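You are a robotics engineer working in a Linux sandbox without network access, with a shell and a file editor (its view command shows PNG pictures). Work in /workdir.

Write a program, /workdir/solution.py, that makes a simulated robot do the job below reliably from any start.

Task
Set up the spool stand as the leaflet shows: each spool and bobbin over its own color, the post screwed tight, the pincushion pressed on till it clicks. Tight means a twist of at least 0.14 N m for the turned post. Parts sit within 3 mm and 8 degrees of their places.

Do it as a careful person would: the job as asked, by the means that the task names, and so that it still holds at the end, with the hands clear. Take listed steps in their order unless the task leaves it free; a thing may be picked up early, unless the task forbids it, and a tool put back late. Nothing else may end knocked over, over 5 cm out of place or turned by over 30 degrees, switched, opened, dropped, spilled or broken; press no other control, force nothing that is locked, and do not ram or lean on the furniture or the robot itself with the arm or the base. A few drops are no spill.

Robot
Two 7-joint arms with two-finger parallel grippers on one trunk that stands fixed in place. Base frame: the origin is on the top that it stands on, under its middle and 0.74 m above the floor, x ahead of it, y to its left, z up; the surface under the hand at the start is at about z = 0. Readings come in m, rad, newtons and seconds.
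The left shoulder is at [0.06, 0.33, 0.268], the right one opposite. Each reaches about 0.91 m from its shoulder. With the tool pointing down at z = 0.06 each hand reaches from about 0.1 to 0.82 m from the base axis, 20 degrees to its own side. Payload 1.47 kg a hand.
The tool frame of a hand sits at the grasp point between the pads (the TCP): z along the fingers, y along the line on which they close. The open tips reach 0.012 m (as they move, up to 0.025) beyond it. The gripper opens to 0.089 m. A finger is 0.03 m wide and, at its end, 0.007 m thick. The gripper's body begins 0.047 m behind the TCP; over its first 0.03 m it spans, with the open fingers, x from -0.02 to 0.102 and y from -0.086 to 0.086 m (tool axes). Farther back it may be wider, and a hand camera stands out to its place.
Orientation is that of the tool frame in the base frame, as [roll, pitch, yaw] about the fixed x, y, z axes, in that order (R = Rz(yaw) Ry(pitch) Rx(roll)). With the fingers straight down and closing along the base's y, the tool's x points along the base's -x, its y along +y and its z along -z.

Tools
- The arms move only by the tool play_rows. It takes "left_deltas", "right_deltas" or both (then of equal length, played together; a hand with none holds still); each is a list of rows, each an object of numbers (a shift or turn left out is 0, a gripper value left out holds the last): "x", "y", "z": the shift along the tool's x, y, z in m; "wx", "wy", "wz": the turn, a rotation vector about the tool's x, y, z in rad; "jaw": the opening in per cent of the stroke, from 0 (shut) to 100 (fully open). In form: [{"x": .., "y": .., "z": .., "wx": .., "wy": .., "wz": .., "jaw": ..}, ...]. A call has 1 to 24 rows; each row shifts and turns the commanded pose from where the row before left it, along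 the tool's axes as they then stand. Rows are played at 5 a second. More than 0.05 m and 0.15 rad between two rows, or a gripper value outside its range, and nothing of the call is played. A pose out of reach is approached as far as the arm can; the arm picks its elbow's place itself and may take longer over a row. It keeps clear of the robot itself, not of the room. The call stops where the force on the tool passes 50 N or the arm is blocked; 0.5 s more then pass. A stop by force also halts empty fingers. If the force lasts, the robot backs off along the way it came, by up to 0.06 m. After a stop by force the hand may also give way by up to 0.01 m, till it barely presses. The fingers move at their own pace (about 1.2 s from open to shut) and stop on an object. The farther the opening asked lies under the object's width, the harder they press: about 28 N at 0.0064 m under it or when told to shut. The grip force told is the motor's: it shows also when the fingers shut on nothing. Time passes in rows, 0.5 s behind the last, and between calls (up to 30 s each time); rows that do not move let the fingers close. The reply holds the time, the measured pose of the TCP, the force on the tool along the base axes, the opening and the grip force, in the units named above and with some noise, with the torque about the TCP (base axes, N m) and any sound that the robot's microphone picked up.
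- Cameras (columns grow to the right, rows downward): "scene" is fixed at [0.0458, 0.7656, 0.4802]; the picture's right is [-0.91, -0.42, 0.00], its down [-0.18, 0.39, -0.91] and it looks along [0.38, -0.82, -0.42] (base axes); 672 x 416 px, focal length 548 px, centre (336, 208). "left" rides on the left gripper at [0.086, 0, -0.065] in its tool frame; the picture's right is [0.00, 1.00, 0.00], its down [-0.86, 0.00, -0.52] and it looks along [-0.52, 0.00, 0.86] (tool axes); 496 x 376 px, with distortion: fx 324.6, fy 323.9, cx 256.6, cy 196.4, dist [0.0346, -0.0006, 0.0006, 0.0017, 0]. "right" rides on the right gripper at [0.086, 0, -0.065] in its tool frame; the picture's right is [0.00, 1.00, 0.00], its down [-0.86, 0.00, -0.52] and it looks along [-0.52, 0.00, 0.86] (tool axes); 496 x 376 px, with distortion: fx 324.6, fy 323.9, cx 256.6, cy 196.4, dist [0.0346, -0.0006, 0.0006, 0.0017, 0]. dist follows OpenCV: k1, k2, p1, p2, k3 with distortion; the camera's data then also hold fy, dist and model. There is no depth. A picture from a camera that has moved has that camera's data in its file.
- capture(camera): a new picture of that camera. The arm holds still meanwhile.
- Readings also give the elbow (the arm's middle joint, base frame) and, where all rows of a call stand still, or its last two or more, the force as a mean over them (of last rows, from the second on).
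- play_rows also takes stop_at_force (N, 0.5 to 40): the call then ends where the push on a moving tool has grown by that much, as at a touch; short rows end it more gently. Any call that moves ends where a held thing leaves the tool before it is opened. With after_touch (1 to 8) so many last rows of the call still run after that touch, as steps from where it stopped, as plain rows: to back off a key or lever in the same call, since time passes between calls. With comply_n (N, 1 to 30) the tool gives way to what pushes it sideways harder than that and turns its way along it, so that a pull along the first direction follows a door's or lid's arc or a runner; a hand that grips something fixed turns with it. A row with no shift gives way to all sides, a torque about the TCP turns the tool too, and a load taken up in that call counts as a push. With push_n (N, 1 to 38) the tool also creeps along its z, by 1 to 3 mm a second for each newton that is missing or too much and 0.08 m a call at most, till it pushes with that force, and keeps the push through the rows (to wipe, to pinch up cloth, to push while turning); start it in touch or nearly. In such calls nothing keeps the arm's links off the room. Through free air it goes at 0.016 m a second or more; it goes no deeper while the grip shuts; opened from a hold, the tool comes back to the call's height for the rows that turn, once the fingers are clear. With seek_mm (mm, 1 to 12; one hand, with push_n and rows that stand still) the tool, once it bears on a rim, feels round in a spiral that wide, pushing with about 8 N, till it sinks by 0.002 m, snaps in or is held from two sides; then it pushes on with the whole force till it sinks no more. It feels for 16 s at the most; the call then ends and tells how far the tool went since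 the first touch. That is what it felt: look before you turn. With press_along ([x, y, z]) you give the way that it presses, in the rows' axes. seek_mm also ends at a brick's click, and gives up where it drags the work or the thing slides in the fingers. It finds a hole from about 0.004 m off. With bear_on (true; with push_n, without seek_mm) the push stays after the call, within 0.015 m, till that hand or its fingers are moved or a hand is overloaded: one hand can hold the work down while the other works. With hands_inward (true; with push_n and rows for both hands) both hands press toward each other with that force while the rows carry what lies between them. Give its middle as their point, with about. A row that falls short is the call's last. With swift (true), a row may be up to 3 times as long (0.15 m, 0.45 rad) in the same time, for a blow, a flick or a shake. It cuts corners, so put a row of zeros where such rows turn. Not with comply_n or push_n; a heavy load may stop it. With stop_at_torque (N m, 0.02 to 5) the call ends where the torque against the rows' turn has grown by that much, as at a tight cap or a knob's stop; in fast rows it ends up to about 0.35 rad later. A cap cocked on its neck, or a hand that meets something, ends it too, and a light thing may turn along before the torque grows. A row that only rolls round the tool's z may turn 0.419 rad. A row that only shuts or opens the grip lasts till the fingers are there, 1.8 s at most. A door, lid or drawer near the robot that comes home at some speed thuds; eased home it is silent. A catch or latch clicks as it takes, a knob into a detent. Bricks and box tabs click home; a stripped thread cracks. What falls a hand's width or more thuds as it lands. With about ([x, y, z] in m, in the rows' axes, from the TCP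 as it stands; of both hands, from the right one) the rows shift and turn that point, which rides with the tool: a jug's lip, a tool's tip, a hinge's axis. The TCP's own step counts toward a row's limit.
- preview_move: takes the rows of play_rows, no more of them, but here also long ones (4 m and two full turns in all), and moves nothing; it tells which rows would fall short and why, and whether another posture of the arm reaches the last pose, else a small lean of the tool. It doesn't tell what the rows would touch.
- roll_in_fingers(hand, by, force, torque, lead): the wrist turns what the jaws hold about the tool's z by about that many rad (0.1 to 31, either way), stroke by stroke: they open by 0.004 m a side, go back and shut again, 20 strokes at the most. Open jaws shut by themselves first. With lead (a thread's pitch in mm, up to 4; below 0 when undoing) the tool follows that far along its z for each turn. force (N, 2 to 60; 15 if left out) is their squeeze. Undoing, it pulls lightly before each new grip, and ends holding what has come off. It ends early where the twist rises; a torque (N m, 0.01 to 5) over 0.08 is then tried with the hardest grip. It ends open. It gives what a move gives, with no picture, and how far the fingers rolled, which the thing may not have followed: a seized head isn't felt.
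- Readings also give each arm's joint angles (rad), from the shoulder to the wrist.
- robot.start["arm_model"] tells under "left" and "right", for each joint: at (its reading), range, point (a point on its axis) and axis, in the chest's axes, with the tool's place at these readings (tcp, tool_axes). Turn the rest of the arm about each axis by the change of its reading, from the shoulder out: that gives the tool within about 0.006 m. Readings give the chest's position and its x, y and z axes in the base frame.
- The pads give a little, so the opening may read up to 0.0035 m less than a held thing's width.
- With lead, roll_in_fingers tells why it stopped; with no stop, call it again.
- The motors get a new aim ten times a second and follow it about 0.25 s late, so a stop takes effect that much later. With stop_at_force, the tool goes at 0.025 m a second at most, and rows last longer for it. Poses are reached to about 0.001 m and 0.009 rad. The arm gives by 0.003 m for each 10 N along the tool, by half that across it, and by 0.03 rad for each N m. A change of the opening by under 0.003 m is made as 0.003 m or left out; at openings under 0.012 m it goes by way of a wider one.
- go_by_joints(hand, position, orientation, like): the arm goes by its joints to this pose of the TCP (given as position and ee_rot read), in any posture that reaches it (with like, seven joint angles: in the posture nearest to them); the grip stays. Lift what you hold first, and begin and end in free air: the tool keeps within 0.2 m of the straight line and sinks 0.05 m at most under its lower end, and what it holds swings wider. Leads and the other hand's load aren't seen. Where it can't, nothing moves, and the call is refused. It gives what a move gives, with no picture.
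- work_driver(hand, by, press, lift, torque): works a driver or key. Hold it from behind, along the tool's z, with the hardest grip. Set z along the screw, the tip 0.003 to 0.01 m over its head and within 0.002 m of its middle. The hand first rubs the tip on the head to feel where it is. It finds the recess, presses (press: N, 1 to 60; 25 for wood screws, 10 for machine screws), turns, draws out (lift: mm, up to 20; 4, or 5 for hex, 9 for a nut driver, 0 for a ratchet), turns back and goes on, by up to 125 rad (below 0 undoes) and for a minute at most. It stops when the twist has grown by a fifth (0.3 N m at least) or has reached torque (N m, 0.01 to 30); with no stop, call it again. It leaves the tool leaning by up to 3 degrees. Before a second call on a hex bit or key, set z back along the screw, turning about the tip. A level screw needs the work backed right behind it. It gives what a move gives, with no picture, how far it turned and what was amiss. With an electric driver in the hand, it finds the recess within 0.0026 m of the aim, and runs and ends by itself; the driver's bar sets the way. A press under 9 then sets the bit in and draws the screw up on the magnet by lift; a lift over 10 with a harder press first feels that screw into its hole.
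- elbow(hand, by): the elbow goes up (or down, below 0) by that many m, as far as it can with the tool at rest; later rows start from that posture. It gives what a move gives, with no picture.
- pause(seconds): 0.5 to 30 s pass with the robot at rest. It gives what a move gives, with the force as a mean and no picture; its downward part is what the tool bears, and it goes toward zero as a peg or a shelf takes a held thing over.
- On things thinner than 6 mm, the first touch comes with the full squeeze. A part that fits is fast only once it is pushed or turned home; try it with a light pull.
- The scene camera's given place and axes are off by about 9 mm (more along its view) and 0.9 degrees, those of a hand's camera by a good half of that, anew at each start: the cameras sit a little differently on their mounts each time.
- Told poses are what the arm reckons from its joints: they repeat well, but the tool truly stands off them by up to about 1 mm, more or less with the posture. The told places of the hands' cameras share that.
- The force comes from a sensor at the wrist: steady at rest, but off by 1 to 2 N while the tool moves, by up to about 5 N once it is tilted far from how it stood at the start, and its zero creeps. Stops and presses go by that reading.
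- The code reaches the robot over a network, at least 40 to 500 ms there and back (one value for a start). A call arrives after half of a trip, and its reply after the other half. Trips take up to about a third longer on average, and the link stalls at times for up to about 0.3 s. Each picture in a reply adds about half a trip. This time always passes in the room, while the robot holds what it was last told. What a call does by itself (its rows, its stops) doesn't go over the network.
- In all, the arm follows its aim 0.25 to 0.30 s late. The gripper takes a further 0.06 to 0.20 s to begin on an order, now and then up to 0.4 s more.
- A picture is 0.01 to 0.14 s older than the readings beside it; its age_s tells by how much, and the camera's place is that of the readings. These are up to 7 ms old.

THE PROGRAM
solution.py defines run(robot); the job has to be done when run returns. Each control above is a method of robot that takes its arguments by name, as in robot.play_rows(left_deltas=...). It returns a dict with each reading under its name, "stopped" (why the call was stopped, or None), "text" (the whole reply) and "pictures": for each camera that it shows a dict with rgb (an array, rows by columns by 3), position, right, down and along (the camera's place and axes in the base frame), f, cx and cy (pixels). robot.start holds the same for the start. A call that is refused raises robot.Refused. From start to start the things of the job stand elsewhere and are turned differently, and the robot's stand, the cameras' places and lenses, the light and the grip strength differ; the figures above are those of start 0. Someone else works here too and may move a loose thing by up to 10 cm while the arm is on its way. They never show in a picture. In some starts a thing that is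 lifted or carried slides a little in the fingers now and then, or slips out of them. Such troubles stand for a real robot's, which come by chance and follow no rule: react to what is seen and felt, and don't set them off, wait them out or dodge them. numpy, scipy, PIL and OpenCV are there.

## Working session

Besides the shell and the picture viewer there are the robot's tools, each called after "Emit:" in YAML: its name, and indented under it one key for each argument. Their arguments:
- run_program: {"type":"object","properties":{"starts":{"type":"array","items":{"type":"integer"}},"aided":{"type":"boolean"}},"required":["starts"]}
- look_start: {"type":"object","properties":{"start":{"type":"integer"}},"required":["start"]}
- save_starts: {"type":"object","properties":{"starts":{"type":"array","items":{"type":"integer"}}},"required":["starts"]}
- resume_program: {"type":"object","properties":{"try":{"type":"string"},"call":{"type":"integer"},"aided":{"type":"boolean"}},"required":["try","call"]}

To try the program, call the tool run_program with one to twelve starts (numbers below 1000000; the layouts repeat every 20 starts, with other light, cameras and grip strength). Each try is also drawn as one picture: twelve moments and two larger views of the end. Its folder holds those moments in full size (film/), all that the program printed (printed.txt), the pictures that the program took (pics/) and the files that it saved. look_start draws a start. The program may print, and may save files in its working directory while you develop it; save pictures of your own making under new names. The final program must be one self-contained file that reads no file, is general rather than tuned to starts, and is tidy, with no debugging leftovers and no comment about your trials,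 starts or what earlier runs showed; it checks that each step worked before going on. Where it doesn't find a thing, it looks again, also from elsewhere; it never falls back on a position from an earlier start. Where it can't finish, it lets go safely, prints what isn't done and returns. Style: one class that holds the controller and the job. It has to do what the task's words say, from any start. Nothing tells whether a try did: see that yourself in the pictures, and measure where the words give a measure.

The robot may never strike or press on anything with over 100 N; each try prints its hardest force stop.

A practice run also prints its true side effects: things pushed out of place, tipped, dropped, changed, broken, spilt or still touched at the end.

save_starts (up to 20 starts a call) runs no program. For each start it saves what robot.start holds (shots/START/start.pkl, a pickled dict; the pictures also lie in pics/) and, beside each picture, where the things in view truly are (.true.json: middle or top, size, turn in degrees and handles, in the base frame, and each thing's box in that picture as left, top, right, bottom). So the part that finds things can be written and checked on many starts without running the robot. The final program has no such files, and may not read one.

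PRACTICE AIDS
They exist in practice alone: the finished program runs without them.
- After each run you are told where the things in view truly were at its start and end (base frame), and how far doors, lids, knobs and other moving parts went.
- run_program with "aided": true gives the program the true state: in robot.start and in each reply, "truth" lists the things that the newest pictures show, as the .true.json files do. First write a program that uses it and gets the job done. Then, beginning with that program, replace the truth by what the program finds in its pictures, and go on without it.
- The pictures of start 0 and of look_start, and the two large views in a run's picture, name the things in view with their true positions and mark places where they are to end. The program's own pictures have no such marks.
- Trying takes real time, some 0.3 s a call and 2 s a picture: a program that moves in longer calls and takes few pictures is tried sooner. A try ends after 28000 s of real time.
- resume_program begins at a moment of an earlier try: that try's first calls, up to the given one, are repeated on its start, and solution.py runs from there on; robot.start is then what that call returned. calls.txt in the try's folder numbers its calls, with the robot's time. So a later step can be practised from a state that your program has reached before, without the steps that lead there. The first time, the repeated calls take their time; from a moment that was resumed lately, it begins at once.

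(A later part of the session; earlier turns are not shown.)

View /workdir/v/a.png

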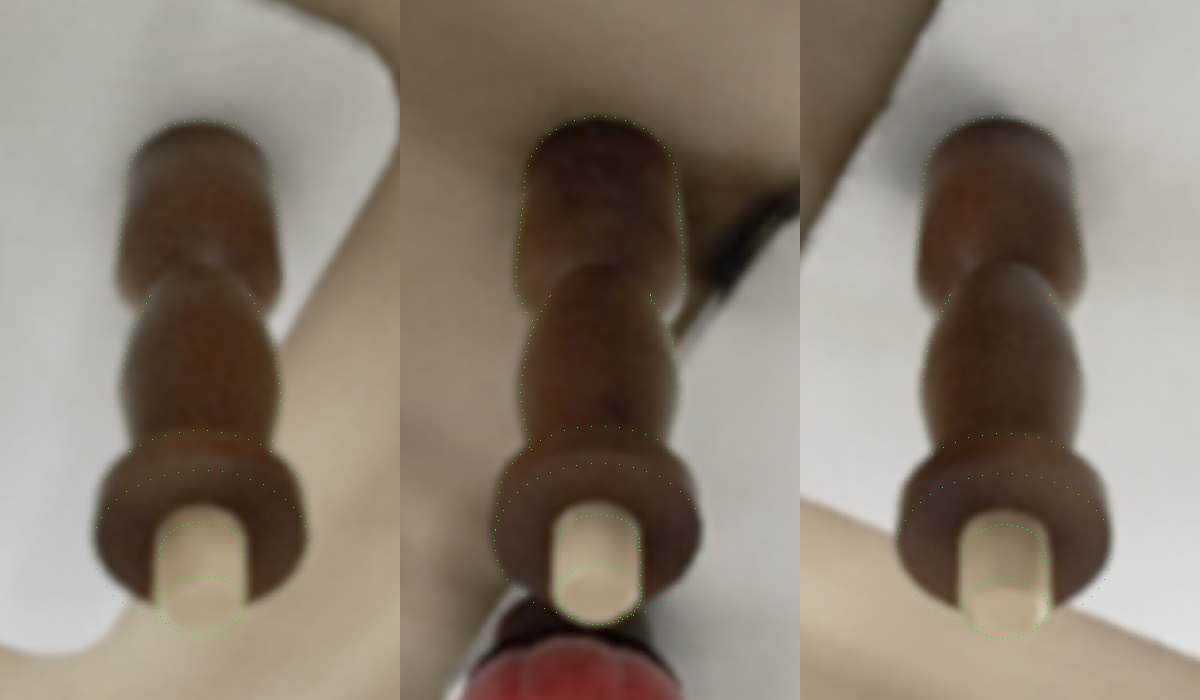

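```bash
cd /workdir && wc -l src/*.py && cat dev/ed.py dev/build.sh
```

```text
  155 src/1_basics.py
  545 src/2_vision.py
  417 src/3_space.py
  757 src/4_job.py
 1874 total
def sub(path, old, new, count=1):
    s=open(path).read(); assert old in s, old; open(path,'w').write(s.replace(old,new,count))
def between(path, first, last, new):
    s=open(path).read(); i=s.index(first); j=s.index(last,i); open(path,'w').write(s[:i]+new+s[j:])
B,V,S,J='src/1_basics.py','src/2_vision.py','src/3_space.py','src/4_job.py'
#!/bin/bash
# build.sh [dev]  -> solution.py (with the logging hooks if "dev")
cd /workdir; cat src/*.py > solution.py
[ "$1" = dev ] && cat dev/hooks.py >> solution.py
python -m py_compile solution.py && wc -l solution.py
```

```bash
cd /workdir && cat src/1_basics.py
```

```text
"""Set up the spool stand in the leaflet's order: post, spools, bobbins, pincushion.

The hand cameras are calibrated on the stand's coloured pads, and every part is
measured by fitting its outline to the pictures. Grasps and arm postures are chosen
against a model of the table's things. Each step is checked by feel and by sight.
All lengths are in metres and all poses in the base frame, unless said otherwise.
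"""
from itertools import product
from types import SimpleNamespace as Record

import cv2
import numpy as np
from scipy.optimize import least_squares
from scipy.spatial.transform import Rotation

HANDS = ("left", "right")
COLOURS = ("red", "yellow", "blue")
UP = np.array([0.0, 0.0, 1.0])
STROKE = 0.0888
EASY_POSTURE = np.array([0.5, -0.2, 0.0, 2.1, 0.0, 1.2, 0.0])
POSTURE_WEIGHTS = np.array([0.25, 0.5, 0.8, 0.4, 0.5, 0.3, 0.2])
MOST_BEND = np.array([4, 4, 1.8, 2.97, 4, 4, 4])
FLOOR_ROOM, TRAVEL_ROOM, HOVER = 0.0012, 0.015, 0.065
TRIES = 9
GIVE_PER_NEWTON = 0.0005
TIGHT_TWIST, TRIED_TWIST = 0.14, 0.2

BASE_RADIUS, BASE_TOP = 0.071, 0.018
PAD_RING, PAD_RADIUS, PAD_TOP = 0.046, 0.0187, 0.019
PIN_TOP, STUD_TOP = 0.081, 0.030
EDGE_SWELL = -0.00013
BOARD_SIZES, BOARD_TOP = ((0.22, 0.16), (0.16, 0.16)), 0.008
LEAFLET_WIDTH, LEAFLET_LENGTH, LEAFLET_LEAN = 0.42, 0.30, 0.49

# Each kind of part is a turned shape about its middle, z up as on the finished stand.
#   profile: (z, radius, finish from here on) in mm; the finish "own" is the part's colour.
#   seat: the height of its middle on the stand; engaged: up to how far above that it is on its pin.
#   tilts, flat, rests: in degrees, how it is likely to lie, lies on level ground, and may be put down.
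#   grip: (from z, to z, the length wanted between the pads) in mm; bite: how far inside their edge.
#   drops: the heights above its end at which it may be let go.
KINDS = {
    "spool": Record(
        seat=0.040, engaged=0.051, reversible=True, tilts=(0, 18, 90), flat=(0, 90), rests=(0, 90),
        grip=(-21, 21, 20), bite=0.003, drops=(0, 0.005, 0.01), profile=[
            (-21, 0, "hole"), (-21, 3.1, "wood"), (-21, 15, "wood"), (-17.7, 15, "wood"), (-17.7, 14.2, "own"),
            (17.7, 14.2, "wood"), (17.7, 15, "wood"), (21, 15, "wood"), (21, 3.1, "hole"), (21, 0, "")]),
    "bobbin": Record(
        seat=0.067, engaged=0.012, reversible=True, tilts=(0, 37, 90), flat=(0, 90), rests=(0, 38, 90),
        grip=(-6, 6, 10), bite=0.0025, drops=(0, 0.003, 0.006, 0.009), profile=[
            (-6, 0, "hole"), (-6, 2.8, "own"), (-6, 10, "own"), (-4, 9.5, "own"), (4, 9.5, "own"), (6, 10, "own"),
            (6, 2.8, "hole"), (6, 0, "")]),
    "post": Record(
        seat=0.0675, engaged=0.007, reversible=False, tilts=(0, 83, 97), flat=(0,), rests=(0, 90),
        grip=(-49.5, -19, 24), straight_grip=(34, 41, 7), bite=0.003, drops=(0,), profile=[
            (-49.5, 0, "hole"), (-49.5, 3.2, "own"), (-49.5, 13, "own"), (-19, 13, "own"), (-10.8, 7.8, "own"),
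            (1, 10.4, "own"), (11, 10.9, "own"), (29, 7.8, "own"), (34, 12.6, "own"), (41, 12.6, "own"),
            (41, 4.8, "wood"), (49.5, 4.8, "wood"), (49.5, 0, "")]),
    "cushion": Record(
        seat=0.131, engaged=0.0055, reversible=False, tilts=(0, 77, 180), flat=(0, 77, 180), rests=(0, 77, 95),
        grip=(3, 9, 6), straight_grip=(3, 9, 6), bite=0.008, drops=(0,), profile=[
            (-24, 0, "hole"), (-24, 5, "brown"), (-24, 16.3, "brown"), (-12.5, 16.3, "brown"), (-9, 21.5, "brown"),
            (-7.5, 19.5, "own"), (-2, 23.5, "own"), (3, 25.4, "own"), (9, 25.5, "own"), (15, 23.2, "own"),
            (20, 18.2, "own"), (23, 11.5, "green"), (24, 7, "green"), (24, 0, "")]),
}


def unit(v):
    v = np.asarray(v, float)
    return v / np.maximum(np.linalg.norm(v, axis=-1, keepdims=True), 1e-12)


def turn(vector):
    return Rotation.from_rotvec(vector).as_matrix()


def heading(angle):
    """Level unit vectors at these angles from the base's x."""
    return np.stack([np.cos(angle), np.sin(angle), np.zeros_like(angle, dtype=float)], axis=-1)


def grid_points(xs, ys, zs):
    return np.array(list(product(xs, ys, zs)))


def frame_about(axis):
    """Axes, as columns, with this z and a level x."""
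    level = unit(np.cross(UP, axis) + [1e-9, 0.0, 0.0])
    return np.stack([level, np.cross(axis, level), axis], axis=-1)


def angle_between(a, b):
    return float(np.arccos(np.clip(np.dot(a, b), -1.0, 1.0)))


def pointing_down(yaw, lean=0.0):
    """Tool axes with the camera on the side `yaw`, the hand leaning to that side by `lean`."""
    x = heading(yaw)
    return np.column_stack([x, np.cross(x, UP), -UP]) @ turn([0.0, -lean, 0.0])


def tip_reach(opening):
    """How far the fingertips stand beyond the tool point at this opening."""
    return np.sqrt(0.055 ** 2 - (opening / 2 - 0.0089) ** 2) - 0.030


def finger_corners(opening, side):
    """The corners of one finger in the tool frame."""
    tip = tip_reach(opening)
    return np.array([(x, side * (opening / 2 + y), tip - z) for x in (-0.015, 0.015)
                     for y, z in ((0, 0), (0.007, 0), (0.013, 0.012), (0.016, 0.06), (0, 0.06))])


def mesh(profile, segments, step):
    """Faces and edges of a turned shape, cut into so many segments and into rings `step` apart."""
    rings = []
    for (z0, r0, finish), (z1, r1, _) in zip(profile, profile[1:]):
        count = int(np.ceil(np.hypot(z1 - z0, r1 - r0) / 1e3 / step))
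        rings += [(z0 + (z1 - z0) * i / count, r0 + (r1 - r0) * i / count, finish) for i in range(count)]
    z, r = np.array([ring[:2] for ring in rings] + [profile[-1][:2]]).T[..., None, None] / 1e3
    finish = np.repeat([ring[2] for ring in rings], segments).reshape(-1, segments)
    corners = r * heading(np.linspace(0, 2 * np.pi, segments + 1)) + z * UP
    round_it, up_it = np.diff(corners, axis=1), np.diff(corners, axis=0)
    area = np.cross(round_it[1:] + round_it[:-1], up_it[:, 1:] + up_it[:, :-1]) / 4
    normal, ring_middle = unit(area), corners[:, :-1] + round_it / 2
    crease = (np.sum(normal[1:] * normal[:-1], axis=-1) < 0.5) | (finish[1:] != finish[:-1]) & (finish[1:] != "green")

    def both(on_rings, on_seams):
        return np.concatenate([a.reshape(-1, *a.shape[2:]) for a in (on_rings, on_seams)])

    return Record(
        faces=((ring_middle[1:] + ring_middle[:-1]) / 2).reshape(-1, 3), area=area.reshape(-1, 3),
        finish=finish.ravel(), edges=both(ring_middle[1:-1], (corners[:-1] + up_it / 2)[:, :-1]),
        run=both(round_it[1:-1], up_it[:, :-1]), crease=both(crease, np.zeros(finish.shape, bool)),
        one_side=both(normal[1:], normal), other_side=both(normal[:-1], np.roll(normal, 1, axis=1)))


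for shape in KINDS.values():
    shape.z, shape.r = np.array([point[:2] for point in shape.profile]).T / 1e3
    shape.half, shape.radius = shape.z.max(), shape.r.max()
    shape.coarse = mesh(shape.profile, 14, shape.radius / 2.4)
    shape.fine = mesh(shape.profile, 48, 0.0025)


def hang(kind, axis):
    """How far a part with this axis reaches below its middle."""
    rise = np.asarray(axis)[..., 2, None]
    return np.max(KINDS[kind].r * np.sqrt(np.maximum(1 - rise ** 2, 0)) - KINDS[kind].z * rise, axis=-1)


def girth(kind, z):
    """A part's radius at these heights above its middle."""
    shape = KINDS[kind]
    return np.interp(z, shape.z + 1e-9 * np.arange(len(shape.z)), shape.r)
```

```bash
cd /workdir && cat src/2_vision.py
```

```text
def white_of(pictures):
    """A camera's colour cast, from the brightest pale pixels of its pictures."""
    pixels = np.concatenate([picture["rgb"][::3, ::3].reshape(-1, 3) for picture in pictures]).astype(float)
    pixels = pixels[pixels.max(axis=1) < 252]
    palest = np.median(pixels[pixels.min(axis=1) >= np.quantile(pixels.min(axis=1), 0.92)], axis=0)
    return palest / palest.mean()


def make_camera(picture, at, axes):
    """A hand camera's told mount in the tool frame, from a picture taken at this tool pose."""
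    return Record(told_at=(picture["position"] - at) @ axes, told_axes=axes.T @ told_axes(picture),
                  error=np.zeros(6), white=np.ones(3))


def shades_of(tone):
    """How much each pixel looks like each finish, from 0 to 1."""
    def over(value, width=0.05):
        return np.clip(0.5 + value / (2 * width), 0, 1)

    light = tone.mean(axis=-1) - np.quantile(tone.mean(axis=-1), 0.7)
    warm, sunny = tone[..., 0] - tone[..., 1], tone[..., 1] - tone[..., 2]
    yellow = over(sunny - 1.7 * np.maximum(warm, 0.1) - 0.115) * over(warm + 0.1)
    red = over(warm - 0.25, 0.08) * over(0.42 * warm - sunny) * over(warm - sunny + 0.22 * light - 0.1, 0.06)
    brown = over(warm - 0.1) * (1 - red) * over(1.3 * warm - sunny) * over(-light - 0.65, 0.15)
    grey = over(0.14 - np.hypot(warm, sunny - 0.02), 0.04)
    return {"red": red, "yellow": yellow, "brown": brown,
            "blue": over(-warm - sunny - 0.18, 0.06) * over(-sunny - 0.07),
            "green": over(-warm - 0.12) * over(sunny - 0.12),
            "wood": (1 - grey) * over(warm) * over(sunny - 0.8 * warm) * (1 - yellow) * (1 - brown),
            "white": grey * over(light + 0.6, 0.15), "hole": np.full_like(warm, 0.5),
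            "black": over(-light - 0.45, 0.15) * over(0.3 - np.hypot(warm, sunny))}


def make_view(picture, camera, opening):
    """A hand camera's picture, freed of distortion and colour cast."""
    lens = np.array([[picture["f"], 0, picture["cx"]], [0, picture.get("fy", picture["f"]), picture["cy"]], [0, 0, 1]])
    height, width = picture["rgb"].shape[:2]
    bend = np.asarray(picture.get("dist", np.zeros(5)), float)
    columns, rows = cv2.initUndistortRectifyMap(lens, bend, None, lens, (width, height), cv2.CV_32FC1)
    rgb = cv2.remap((picture["rgb"] / camera.white).astype(np.float32), columns, rows, cv2.INTER_CUBIC,
                    borderMode=cv2.BORDER_REPLICATE)
    rgb = np.maximum(cv2.GaussianBlur(rgb, (0, 0), 0.7), 0)
    axes = told_axes(picture) @ camera.told_axes.T
    view = Record(lens=lens, rgb=rgb, shade=shades_of(np.log(rgb + 8)), opening=opening, tool_axes=axes,
                  contrast=2 * rgb - 1.4 * rgb.mean(axis=-1, keepdims=True),
                  tool_at=picture["position"] - axes @ camera.told_at,
                  framed=(columns > 2) & (columns < width - 3) & (rows > 2) & (rows < height - 3))
    place_view(view, camera)
    return view


def told_axes(picture):
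    return Rotation.from_matrix(np.column_stack([picture[key] for key in ("right", "down", "along")])).as_matrix()


def camera_pose(view, camera, error):
    """Where a view was taken from, if the camera sits off its told mount by `error`."""
    return (view.tool_at + view.tool_axes @ (camera.told_at + error[:3]),
            view.tool_axes @ turn(error[3:]) @ camera.told_axes)


def place_view(view, camera):
    """Give a view the camera's calibrated pose, and blank out the fingers."""
    view.at, view.axes = camera_pose(view, camera, camera.error)
    view.yaw = np.arctan2(-view.axes[1, 2], -view.axes[0, 2])
    view.clear = view.framed.astype(np.float32)
    fingers = [view.tool_at + finger_corners(view.opening, side) @ view.tool_axes.T for side in (-1, 1)]
    view.clear = without(view, fingers).clear


def without(view, things, spared=()):
    """A view with these things hidden, save where spared ones are. Each is given as points that its outline encloses."""
    hidden = np.zeros_like(view.clear)
    for value, group in ((1.0, things), (0.0, spared)):
        for points in group:
            points = points[(points - view.at) @ view.axes[:, 2] > 0.01]
            if len(points) >= 3:
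                outline = cv2.convexHull(np.clip(project(view, points), -4000, 4000).astype(np.int32))
                cv2.fillConvexPoly(hidden, outline, value)
                cv2.polylines(hidden, [outline], True, value, 4 if value else 10)
    return Record(**{**vars(view), "clear": view.clear * (1 - hidden)})


def project(view, points, pose=None):
    at, axes = pose or (view.at, view.axes)
    seen = (points - at) @ (axes @ view.lens.T)
    return seen[..., :2] / np.maximum(seen[..., 2:], 1e-3)


def rays(view, pixels):
    return np.concatenate([pixels, np.ones_like(pixels[..., :1])], axis=-1) @ (view.axes @ np.linalg.inv(view.lens)).T


def on_level(view, pixels, height):
    """Where the lines of sight through these pixels meet a level plane."""
    way = rays(view, np.asarray(pixels, float))
    return view.at + way * ((height - view.at[2]) / np.minimum(way[..., 2], -0.05))[..., None]


def sample(image, pixels):
    """An image's values at rows of pixel places; 0 outside of it."""
    return cv2.remap(image, pixels.astype(np.float32), None, cv2.INTER_LINEAR)


def blobs(view, colour, height):
    """The patches of a colour, each with its pixel, its place at that height and its true area."""
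    mask = (view.shade[colour] * view.clear > 0.5).astype(np.uint8)
    mask = cv2.morphologyEx(mask, cv2.MORPH_OPEN, np.ones((3, 3), np.uint8))
    mask = cv2.morphologyEx(mask, cv2.MORPH_CLOSE, cv2.getStructuringElement(cv2.MORPH_ELLIPSE, (7, 7)))
    _, _, stats, middles = cv2.connectedComponentsWithStats(mask)
    found = []
    for size, pixel in zip(stats[1:, cv2.CC_STAT_AREA], middles[1:]):
        at = on_level(view, pixel, height)
        found.append(Record(pixel=pixel, at=at, area=size * ((at - view.at) @ view.axes[:, 2] / view.lens[0, 0]) ** 2))
    return found


def edge_offsets(image, pixels, normals, reach):
    """How far along each normal the strongest near edge lies, and how strong it is."""
    steps = np.arange(-reach - 1, reach + 1.01, 0.25)
    profile = sample(image, pixels[:, None] + normals[:, None] * steps[:, None])
    drop, steps = profile[:, :-8] - profile[:, 8:], steps[4:-4]
    drop = np.linalg.norm(drop, axis=-1) if drop.ndim == 3 else drop
    peak = np.argmax(drop * (1 - 0.5 * (steps / reach) ** 2), axis=1)
    strength = drop[np.arange(len(peak)), peak]
    weight = np.maximum(drop - 0.7 * strength[:, None], 0) * (np.abs(steps - steps[peak, None]) < 1.3)
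    summit = strength >= np.maximum(*(drop[np.arange(len(peak)), np.clip(peak + k, 0, len(steps) - 1)] for k in (-3, 3)))
    inside = (peak > 0) & (peak < len(steps) - 1) & (summit | (reach > 4))
    return weight @ steps / (weight.sum(axis=1) + 1e-9), np.maximum(strength, 0) * inside


def pad_places(base):
    """The middles of the base's pads, in the order of COLOURS."""
    angles = base.yaw + base.order * np.arange(3) * 2 * np.pi / 3
    return base.at + PAD_RING * heading(angles) + PAD_TOP * UP


def seat_on(base, part):
    """Where a part's middle is on the finished stand."""
    on_pin = part.kind in ("spool", "bobbin")
    foot = pad_places(base)[COLOURS.index(part.colour)] - PAD_TOP * UP if on_pin else base.at
    return foot + KINDS[part.kind].seat * UP


def spot_base(view):
    """The base as one view shows it: three pads of the right size and spacing on a black disc."""
    def is_pad(blob):
        return 0.45 < blob.area / (np.pi * PAD_RADIUS ** 2) < 1.7

    best = None
    for pads in product(*(filter(is_pad, blobs(view, colour, PAD_TOP)) for colour in COLOURS)):
        places = np.array([pad.at for pad in pads])
        spokes = places - places.mean(axis=0)
        if np.abs(np.linalg.norm(spokes, axis=1) - PAD_RING).max() > 0.008:
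            continue
        order = np.sign(np.cross(spokes[0], spokes[1])[2])
        yaw = np.angle(np.sum((spokes[:, 0] + 1j * spokes[:, 1]) * np.exp(-2j * np.pi / 3 * order * np.arange(3))))
        between = places.mean(axis=0) - spokes * np.linspace(0.3, 1.35, 8)[:, None, None]
        pixels = project(view, between)
        plain = 1 - np.mean(sum(sample(view.shade[finish], pixels) for finish in ("wood", *COLOURS)))
        if plain > 0.6 and (best is None or plain > best.plain):
            best = Record(at=places.mean(axis=0) * [1, 1, 0], yaw=yaw, order=order, plain=plain,
                          pixels=np.array([pad.pixel for pad in pads]))
    return best


def pad_rims(base, swell=0.0):
    ring = (PAD_RADIUS + swell) * heading(np.linspace(0, 2 * np.pi, 48, endpoint=False))
    return pad_places(base)[:, None] + ring


def measure_rims(view, pixels, reach):
    """The pads' edges near their expected pixels: where they are, their normals and their weights."""
    red, green, blue = np.moveaxis(view.rgb, -1, 0)
    tangents = np.roll(pixels, -1, axis=1) - np.roll(pixels, 1, axis=1)
    normals = unit(tangents[..., ::-1] * [1, -1])
    normals *= np.sign(np.sum(normals * (pixels - pixels.mean(axis=1, keepdims=True)), axis=-1, keepdims=True))
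    offsets, strength = np.moveaxis([edge_offsets(contrast, *rim, reach) for contrast, *rim in
                                     zip((red - green, (red + green) / 2 - blue, blue - red), pixels, normals)], 1, 0)
    usual = np.maximum(np.quantile(strength, 0.75, axis=1, keepdims=True), 6.0)
    return pixels + normals * offsets[..., None], normals, (strength > 0.5 * usual) * sample(view.clear, pixels)


def moved_base(base, x, y, round_it, z=0.0):
    return Record(at=base.at + [x, y, z], yaw=base.yaw + round_it / PAD_RING, order=base.order)


def fit_base(view, base):
    """The base as its pads' edges show it in one view, with the shares of them `seen` and `matched`."""
    def pixels(x):
        return project(view, pad_rims(moved_base(base, *x), EDGE_SWELL))

    def misses(x):
        return np.sum((pixels(x) - edge) * normal, axis=-1)

    x = np.zeros(4)
    for reach in (7, 3, 2):
        edge, normal, weight = measure_rims(view, pixels(x), reach)
        x = least_squares(lambda x: np.append(misses(x) * weight, (x + [0, 0, 0, base.at[2]]) * [300, 300, 300, 1500]),
                          x, loss="cauchy", f_scale=reach / 3, x_scale=1e-3).x
    seen = sample(view.clear, pixels(x))
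    found = moved_base(base, *x)
    found.seen, found.matched = seen.mean(), np.sum(weight * (np.abs(misses(x)) < 1)) / (seen.sum() + 1)
    return found


def calibrate(views, camera):
    """Find how a camera truly sits, from its views of the base. Gives the base, and whether the fit is good."""
    spotted = [(view, seen) for view, seen in ((view, spot_base(view)) for view in views) if seen]
    if not spotted:
        raise RuntimeError("the base isn't in view")
    base = spotted[-1][1]
    spotted = [(view, seen) for view, seen in spotted if np.linalg.norm(seen.at - base.at) < 0.03]
    spread = np.array([0.007] * 3 + [0.012] * 3)

    def middle_misfit(x):
        return np.concatenate([(project(view, pad_places(moved_base(base, *x[6:9])), camera_pose(view, camera, x[:6]))
                                - seen.pixels).ravel() for view, seen in spotted] + [x[:6] / spread])

    def rim_pixels(view, x):
        return project(view, pad_rims(moved_base(base, *x[6:9]), x[9]), camera_pose(view, camera, x[:6]))

    def rim_misfit(x):
        return np.concatenate([(np.sum((rim_pixels(view, x) - edge) * normal, axis=-1) * weight)[weight > 0]
                               for (view, _), (edge, normal, weight) in zip(spotted, rims)] + [x[:6] / spread])

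    x = least_squares(middle_misfit, np.zeros(10), loss="soft_l1", x_scale=1e-3).x
    for reach in (6, 3, 2):
        rims = [measure_rims(view, rim_pixels(view, x), reach) for view, _ in spotted]
        fit = least_squares(rim_misfit, x, loss="cauchy", f_scale=reach / 3, x_scale=1e-3)
        x = fit.x
    camera.error = x[:6]
    return moved_base(base, *x[6:9]), len(spotted) >= 4 and np.median(np.abs(fit.fun)) < 0.5


def paleness_map(views, height):
    """The table from above in 2 mm cells: up to 1 where it is white at this height, down to -1 where wood."""
    grid = np.stack([*np.meshgrid(np.arange(0, 0.8, 0.002), np.arange(-0.7, 0.7, 0.002), indexing="ij"),
                     np.full((400, 700), height)], axis=-1)
    total, weight = np.zeros((2, 400, 700), np.float32)
    for view in views:
        pixels = project(view, grid)
        total += sample((view.shade["white"] - view.shade["wood"]) * view.clear, pixels)
        weight += sample(view.clear, pixels)
    return Record(grid=grid, pale=total / np.maximum(weight, 1))


def find_sheet(chart, size, yaws, open_behind=False):
    """The white rectangle of this size with wood round it, taken out of the chart once found."""
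    def template(x, y):
        outside = np.maximum(np.abs(x) - size[0] / 2, np.abs(y) - size[1] / 2)
        border = (outside > 0) & (outside < 0.012) & ~(open_behind & (x > 0.03 - size[0] / 2))
        return (outside <= 0) * np.where(outside > -0.012, 1.0, 0.25) - border

    def local(points, yaw):
        return points @ heading(yaw), points @ heading(yaw + np.pi / 2)

    def match(yaw, pale, cells):
        reach = int((np.hypot(*size) / 2 + 0.015) / 0.002 / cells)
        window = np.moveaxis(np.mgrid[-reach:reach + 1, -reach:reach + 1, 0:1][..., 0], 0, -1) * 0.002 * cells
        kernel = template(*local(window, yaw)).astype(np.float32)
        places = chart.grid[::cells, ::cells]
        score = cv2.filter2D(pale, -1, kernel, borderType=cv2.BORDER_CONSTANT) / np.abs(kernel).sum()
        score -= 2 * np.maximum(places[..., 0] - 0.6, 0)
        return score.max(), yaw, places[np.unravel_index(score.argmax(), score.shape)]

    rough = max((match(yaw, cv2.blur(chart.pale, (3, 3))[::3, ::3], 3) for yaw in yaws), key=lambda found: found[0])
    score, yaw, at = max((match(rough[1] + step, chart.pale, 1) for step in np.linspace(-0.06, 0.06, 9)),
                         key=lambda found: found[0])
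    x, y = local(chart.grid - at, yaw)
    chart.pale[(np.abs(x) < size[0] / 2 + 0.01) & (np.abs(y) < size[1] / 2 + 0.01)] = 0
    return Record(at=at * [1, 1, 0], yaw=yaw, size=size, score=score)


def surface(part, at=None, axis=None):
    """Points on a part's surface."""
    at, axis = (part.at, part.axis) if at is None else (at, axis)
    return at + KINDS[part.kind].coarse.edges @ frame_about(axis).T


def in_front(points, part, view):
    """Whether the thing with these points may cover a part in a view, as it isn't behind it."""
    thing_depth, part_depth = (np.median(np.linalg.norm(a - view.at, axis=1)) for a in (points, surface(part)))
    return thing_depth < part_depth + 0.004


def likeness(part, views, places, axes):
    """For each pose of a part: how much of its colour the views show there, and how much they should."""
    shape = KINDS[part.kind].coarse
    frames = frame_about(axes).swapaxes(1, 2)
    points, areas = places[:, None] + shape.faces @ frames, shape.area @ frames
    size = np.linalg.norm(shape.area, axis=1)
    shown, due = np.zeros((2, len(places)))
    for view in views:
        facing = np.sum(areas * unit(view.at - points), axis=-1)
        pixels = project(view, points)
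        weight = facing * np.clip((facing / size - 0.22) / 0.3, 0, 1) * sample(view.clear, pixels)
        for finish in set(shape.finish) - {"hole"}:
            faces = shape.finish == finish
            match = 2 * sample(view.shade[part.colour if finish == "own" else finish], pixels[:, faces]) - 1
            worth = 0.25 if finish == "wood" else 1.0
            shown += np.sum(weight[:, faces] * np.minimum(match, worth), axis=1)
            due += np.sum(weight[:, faces], axis=1) * worth
    return shown, due


def shows(part, view):
    """Whether the colours in a view don't speak against a part being where it is thought to be."""
    shown, due = likeness(part, [view], part.at[None], part.axis[None])
    return shown[0] > -0.3 * due[0] or due[0] < 0.5 * KINDS[part.kind].half * KINDS[part.kind].radius


def has_shifted(part, view):
    """Whether the colours in a view fit a part much better a little way from where it is thought to be."""
    shifts = grid_points(*[np.arange(-4, 5) * 0.006] * 2, (0.0,))
    shown, due = likeness(part, [view], part.at + shifts, np.tile(part.axis, (len(shifts), 1)))
    return shown.max() - max(shown[len(shifts) // 2], 0) > 0.35 * due.max()


def evolve(rate, guesses, vary):
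    """Improve rows of guesses by ever smaller random changes, and give the best row."""
    scores = rate(guesses)
    for step in range(12):
        keep = np.argsort(-scores)[:max(4, int(64 * 0.72 ** step))]
        brood = vary(np.repeat(guesses[keep], 200 // len(keep), axis=0), 0.8 ** step)
        families = np.concatenate([guesses[keep, None], brood.reshape(len(keep), -1, guesses.shape[1])], axis=1)
        scores = np.column_stack([scores[keep], rate(brood).reshape(len(keep), -1)])
        guesses, scores = families[np.arange(len(keep)), scores.argmax(axis=1)], scores.max(axis=1)
    return guesses[scores.argmax()]


def match_base(view, base, seated, spread):
    """The base's rough pose within `spread` of its last one, by its colours and those of the parts seated on it."""
    chance, middle = np.random.default_rng(0), Record(at=np.zeros(3), yaw=0.0, order=base.order)
    top = grid_points(*[np.arange(-0.066, 0.07, 0.006)] * 2, (PAD_TOP,))
    top = top[np.linalg.norm(top[:, :2], axis=1) < BASE_RADIUS - 0.002]
    from_pads = np.linalg.norm(top - pad_places(middle)[:, None], axis=-1)
    covered = [COLOURS.index(part.colour) for part in seated if part.kind == "spool"]
    bare = np.all(from_pads[covered] > KINDS["spool"].radius, axis=0)
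    plain = 1 - sum(view.shade[finish] for finish in ("wood", "white", *COLOURS))
    patches = [(view.shade[colour], top[bare & (apart < PAD_RADIUS)]) for colour, apart in zip(COLOURS, from_pads)]
    patches.append((plain, top[from_pads.min(axis=0) > PAD_RADIUS]))
    cell = 0.006 ** 2 * unit(view.at - base.at)[2]

    def rate(rows):
        def placed(points):
            return base.at + rows[:, None] * [1, 1, 0] + points @ turn(-(base.yaw + rows[:, 2:] / PAD_RING) * UP)

        score = sum(cell * sample((2 * shade - 1) * view.clear, project(view, placed(points))).sum(axis=1)
                    for shade, points in patches if len(points))
        return score + sum(likeness(part, [view], placed(seat_on(middle, part)[None])[:, 0], np.tile(UP, (len(rows), 1)))[0]
                           for part in seated)

    guesses = chance.uniform(-spread, spread, size=(int(100 + 600000 * spread ** 2), 3))
    best = evolve(rate, guesses, lambda rows, scale: rows + chance.normal(size=rows.shape) * scale * min(spread / 3, 0.01))
    return moved_base(base, *best)


def resting_guess(part, views, seed, tilt, highest):
    """The pose of about this tilt, resting near `seed` and at most so high, that best matches a part's colours."""
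    shape, chance = KINDS[part.kind], np.random.default_rng(0)
    axes = np.sin(tilt) * heading(np.arange(32) * np.pi / 16) + np.cos(tilt) * UP
    sway = 0.2 * (np.sin(tilt) > 0.1)

    def rate(rows):
        return likeness(part, views, rows[:, :3], rows[:, 3:])[0]

    def vary(rows, scale):
        places = rows[:, :3] + chance.normal(size=(len(rows), 3)) * scale * 0.22 * max(shape.radius, shape.half)
        new_axes = unit(rows[:, 3:] + chance.normal(size=places.shape) * scale * sway * [1, 1, 0.4])
        places[:, 2] = np.clip(places[:, 2], hang(part.kind, new_axes), hang(part.kind, new_axes) + highest)
        return np.hstack([places, new_axes])

    best = evolve(rate, vary(np.hstack([np.tile(seed, (len(axes), 1)), axes]), 1.0), vary)
    return Record(at=best[:3], axis=best[3:], shown=rate(best[None])[0])


def measure_part(part, views, seed, highest, hops=10):
    """The pose of a part that rests near `seed`: the best fit from each way that it can lie."""
    guesses = [resting_guess(part, views, seed, tilt, highest) for tilt in np.radians(KINDS[part.kind].tilts)]
    most = max(guess.shown for guess in guesses)
    guesses = [guess for guess in guesses if guess.shown >= min(most, 0.6 * most)]
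    if part.kind == "post":
        guesses += [Record(at=guess.at - 0.008 * guess.axis, axis=-guess.axis) for guess in guesses]
    guesses += [] if part.at is None else [part]
    return settle(part, views, best_fit(part, views, guesses, resting(part, highest), hops), highest)


def resting(part, highest, rise=None):
    """Misfits for a part that sinks into the table, lies above `highest`, or whose axis lacks this rise."""
    def prior(at, axis):
        low = at[2] - hang(part.kind, axis)
        askew = [] if rise is None else axis[:2] if abs(rise) == 1 else [axis[2] - rise]
        return np.append(np.divide(askew, 0.001), (low - np.clip(low, 0, highest)) / 0.0002)
    return prior


def settle(part, views, fit, highest):
    """Make exact a fit that nearly stands or lies flat."""
    for tilt in np.radians(KINDS[part.kind].flat):
        for flip in (1, -1)[:1 + KINDS[part.kind].reversible]:
            if abs(angle_between(flip * fit.axis, UP) - tilt) < 0.14:
                axis = np.sin(tilt) * unit(flip * fit.axis * [1, 1, 0]) + np.cos(tilt) * UP
                return fit_outline(part, views, Record(at=fit.at, axis=axis), resting(part, highest, np.cos(tilt)))
    return fit


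def fit_held(part, view, hold):
    """Where a part sits between the pads, in the tool frame: as it was thought to, or slid down and swung round.

    One view tells little about depth, so each guess is only let move the way that the part can slide.
    """
    def refine(start, start_axis, sway):
        def prior(new_at, new_axis):
            return np.append((new_at - start) @ ways.T / [0.0005, 0.00003, 0.0003], (new_axis - start_axis) / sway)

        fit = fit_outline(part, [view], Record(at=start, axis=start_axis), prior)
        fit.merit -= 0.12 * (np.linalg.norm(fit.at - at) > 0.004) + 0.12 * (sway > 0.001)
        return fit

    closing, pivot = view.tool_axes[:, 1], view.tool_at + view.tool_axes[:, 2] * (tip_reach(view.opening) - 0.008)
    at, axis = view.tool_at + view.tool_axes @ hold.at, view.tool_axes @ hold.axis
    down = unit(closing * closing[2] - UP)
    ways, slides = np.array([down, np.cross(down, closing), closing]), np.arange(-0.003, 0.04, 0.002)[:, None] * down
    swings = turn(np.radians(np.arange(-96, 97, 6))[:, None] * closing)
    places = (pivot + swings @ (at - pivot) + slides[:, None]).reshape(-1, 3)
    axes = np.tile(swings @ axis, (len(slides), 1))
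    fits = [refine(at + slide, axis, 0.001) for slide in slides]
    fits += [refine(places[k], axes[k], 0.01) for k in np.argsort(-likeness(part, [view], places, axes)[0])[:6]]
    fit = max(fits, key=lambda fit: fit.merit)
    fit.at, fit.axis = (fit.at - view.tool_at) @ view.tool_axes, unit(fit.axis @ view.tool_axes * [1, 0, 1])
    return fit


def search_part(part, views, highest_at):
    """The best fit of a part among all patches of its colour on the table, or None."""
    shape, seeds = KINDS[part.kind], []
    patches = [blob for view in views for blob in blobs(view, part.colour, shape.radius + 0.004)
               if 0.03 < blob.area / (4 * shape.half * shape.radius) < 3
               and 0.0 < blob.at[0] < 0.75 and abs(blob.at[1]) < 0.65]
    for blob in sorted(patches, key=lambda blob: abs(np.log(blob.area / (3 * shape.half * shape.radius)))):
        if all(np.linalg.norm(blob.at - seed) > shape.radius for seed in seeds):
            seeds.append(blob.at)
    fits = []
    for seed in seeds[:8]:
        near = [view for view in views if sample(view.clear, project(view, seed + heading(np.arange(6.0))[None] * 0.012)).any()]
        if near:
            fits.append(measure_part(part, near, seed, highest_at(seed), hops=3))
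    return max((fit for fit in fits if fit.share > 0.1), key=lambda fit: fit.merit, default=None)


def best_fit(part, views, guesses, prior, hops=10):
    """The best outline fit from these guesses, tried again from poses round about it."""
    chance = np.random.default_rng(0)
    best = max((fit_outline(part, views, guess, prior) for guess in guesses), key=lambda fit: fit.merit)
    for _ in range(hops):
        hop = Record(at=best.at + chance.normal(size=3) * 0.13 * KINDS[part.kind].radius,
                     axis=unit(best.axis + chance.normal(size=3) * min(0.003 / KINDS[part.kind].half, 0.3)))
        best = max(best, fit_outline(part, views, hop, prior), key=lambda fit: fit.merit)
    return best


def contour(kind, view, at, axis):
    """The edges of a part that a view can see: their points and directions, in the part's own axes."""
    shape, frame = KINDS[kind].fine, frame_about(axis)
    way = unit((view.at - at) @ frame - shape.edges)
    one, other = np.sum(shape.one_side * way, axis=1), np.sum(shape.other_side * way, axis=1)
    drawn = (one * other < 0) | shape.crease & (np.maximum(one, other) > 0.1)
    sight = shape.edges[drawn, None] + way[drawn, None] * np.geomspace(0.001, 0.09, 20)[:, None]
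    depth = np.minimum(girth(kind, sight[..., 2]) - np.linalg.norm(sight[..., :2], axis=-1),
                       KINDS[kind].half - np.abs(sight[..., 2]))
    drawn[drawn] = depth.max(axis=1) < 0.0002
    return shape.edges[drawn], shape.run[drawn]


def mark_edges(kind, view, at, axis, reach):
    """The picture's edges next to a part's expected ones, each with its weight."""
    points, runs = (a @ frame_about(axis).T for a in contour(kind, view, at, axis))
    pixels = project(view, at + points)
    normals = unit((project(view, at + points + runs) - pixels)[:, ::-1] * [1, -1])
    offsets, strength = edge_offsets(view.contrast, pixels, normals, reach)
    strength /= sample(view.rgb, pixels[None])[0].mean(axis=1) + 15
    length = np.linalg.norm(np.cross(runs, unit(view.at - at)), axis=1) / 0.003
    visible = sample(view.clear, pixels[None])[0] * length
    return Record(view=view, points=points, edge=pixels + normals * offsets[:, None], normals=normals,
                  length=length.sum(), visible=visible.sum(), weight=visible * np.clip(strength / 0.15 - 0.2, 0, 1))


def fit_outline(part, views, guess, prior):
    """Move a guess of a part's pose till its edges lie on the pictures' edges.

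    `prior(at, axis)` gives further misfits. With the pose come, for each view, the share of the
    outline that is `seen` and the share of that which is `matched`; then the `share` of the part
    that has its colour, and a `merit` that sums these up.
    """
    def misses(mark, x):
        points = at + x[:3] + mark.points @ turn(frame_about(axis)[:, :2] @ x[3:]).T
        return np.sum((project(mark.view, points) - mark.edge) * mark.normals, axis=1)

    def moved(x):
        return at + x[:3], turn(frame_about(axis)[:, :2] @ x[3:]) @ axis

    def misfit(x):
        return np.concatenate([misses(mark, x) * np.sqrt(mark.weight) for mark in marks]
                              + [prior(*moved(x)), x * [300, 300, 300, 4, 4]])

    def forgiving_edges(z):
        """Cauchy's loss with its two derivatives for the edges, plain squares for the rest."""
        on_edge = np.arange(len(z)) < sum(len(mark.weight) for mark in marks)
        return np.where(on_edge, [np.log1p(z), 1 / (1 + z), -1 / (1 + z) ** 2], [z, np.ones_like(z), np.zeros_like(z)])

    at, axis = guess.at, guess.axis
    for reach in (4, 3, 2, 2):
        marks = [mark_edges(part.kind, view, at, axis, reach) for view in views]
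        x = least_squares(misfit, np.zeros(5), loss=forgiving_edges, f_scale=reach / 3,
                          x_scale=[1e-3] * 3 + [0.05] * 2, max_nfev=6).x
        matched = np.array([np.sum(mark.weight / (1 + (misses(mark, x) / 1.2) ** 4)) for mark in marks])
        at, axis = moved(x)
    length, visible = np.array([(mark.length, mark.visible + 1e-6) for mark in marks]).T
    shown, due = likeness(part, views, at[None], axis[None])
    share = shown[0] / (due[0] + 1e-9)
    return Record(at=at, axis=axis, seen=visible / length, matched=matched / visible, share=share,
                  merit=(matched.sum() + 0.25 * share * visible.sum()) / (visible.sum() + 0.3 * length.mean()))


def leaflet_axes(leaflet):
    """The sheet's axes as columns: into it, along its foot, and up its face."""
    return turn(leaflet.yaw * UP) @ turn([0.0, LEAFLET_LEAN, 0.0])


def leaflet_face(leaflet):
    """Points all over the leaflet's printed face."""
    along, up = np.meshgrid(np.linspace(-0.5, 0.5, 15) * LEAFLET_WIDTH, np.linspace(0, LEAFLET_LENGTH, 12))
    return leaflet.at + np.column_stack([0 * up.ravel(), along.ravel(), up.ravel()]) @ leaflet_axes(leaflet).T


def find_furniture(views):
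    """The boards and the leaflet, whose place is the middle of its foot."""
    chart = paleness_map(views, 0.75 * BOARD_TOP)
    boards = [find_sheet(chart, size, np.arange(0, np.pi, 0.09)) for size in BOARD_SIZES]
    leaflet = find_sheet(chart, (0.04, LEAFLET_WIDTH), np.arange(-0.7, 0.7, 0.07), open_behind=True)
    leaflet.at = leaflet.at - 0.018 * heading(leaflet.yaw)
    return boards, leaflet
```

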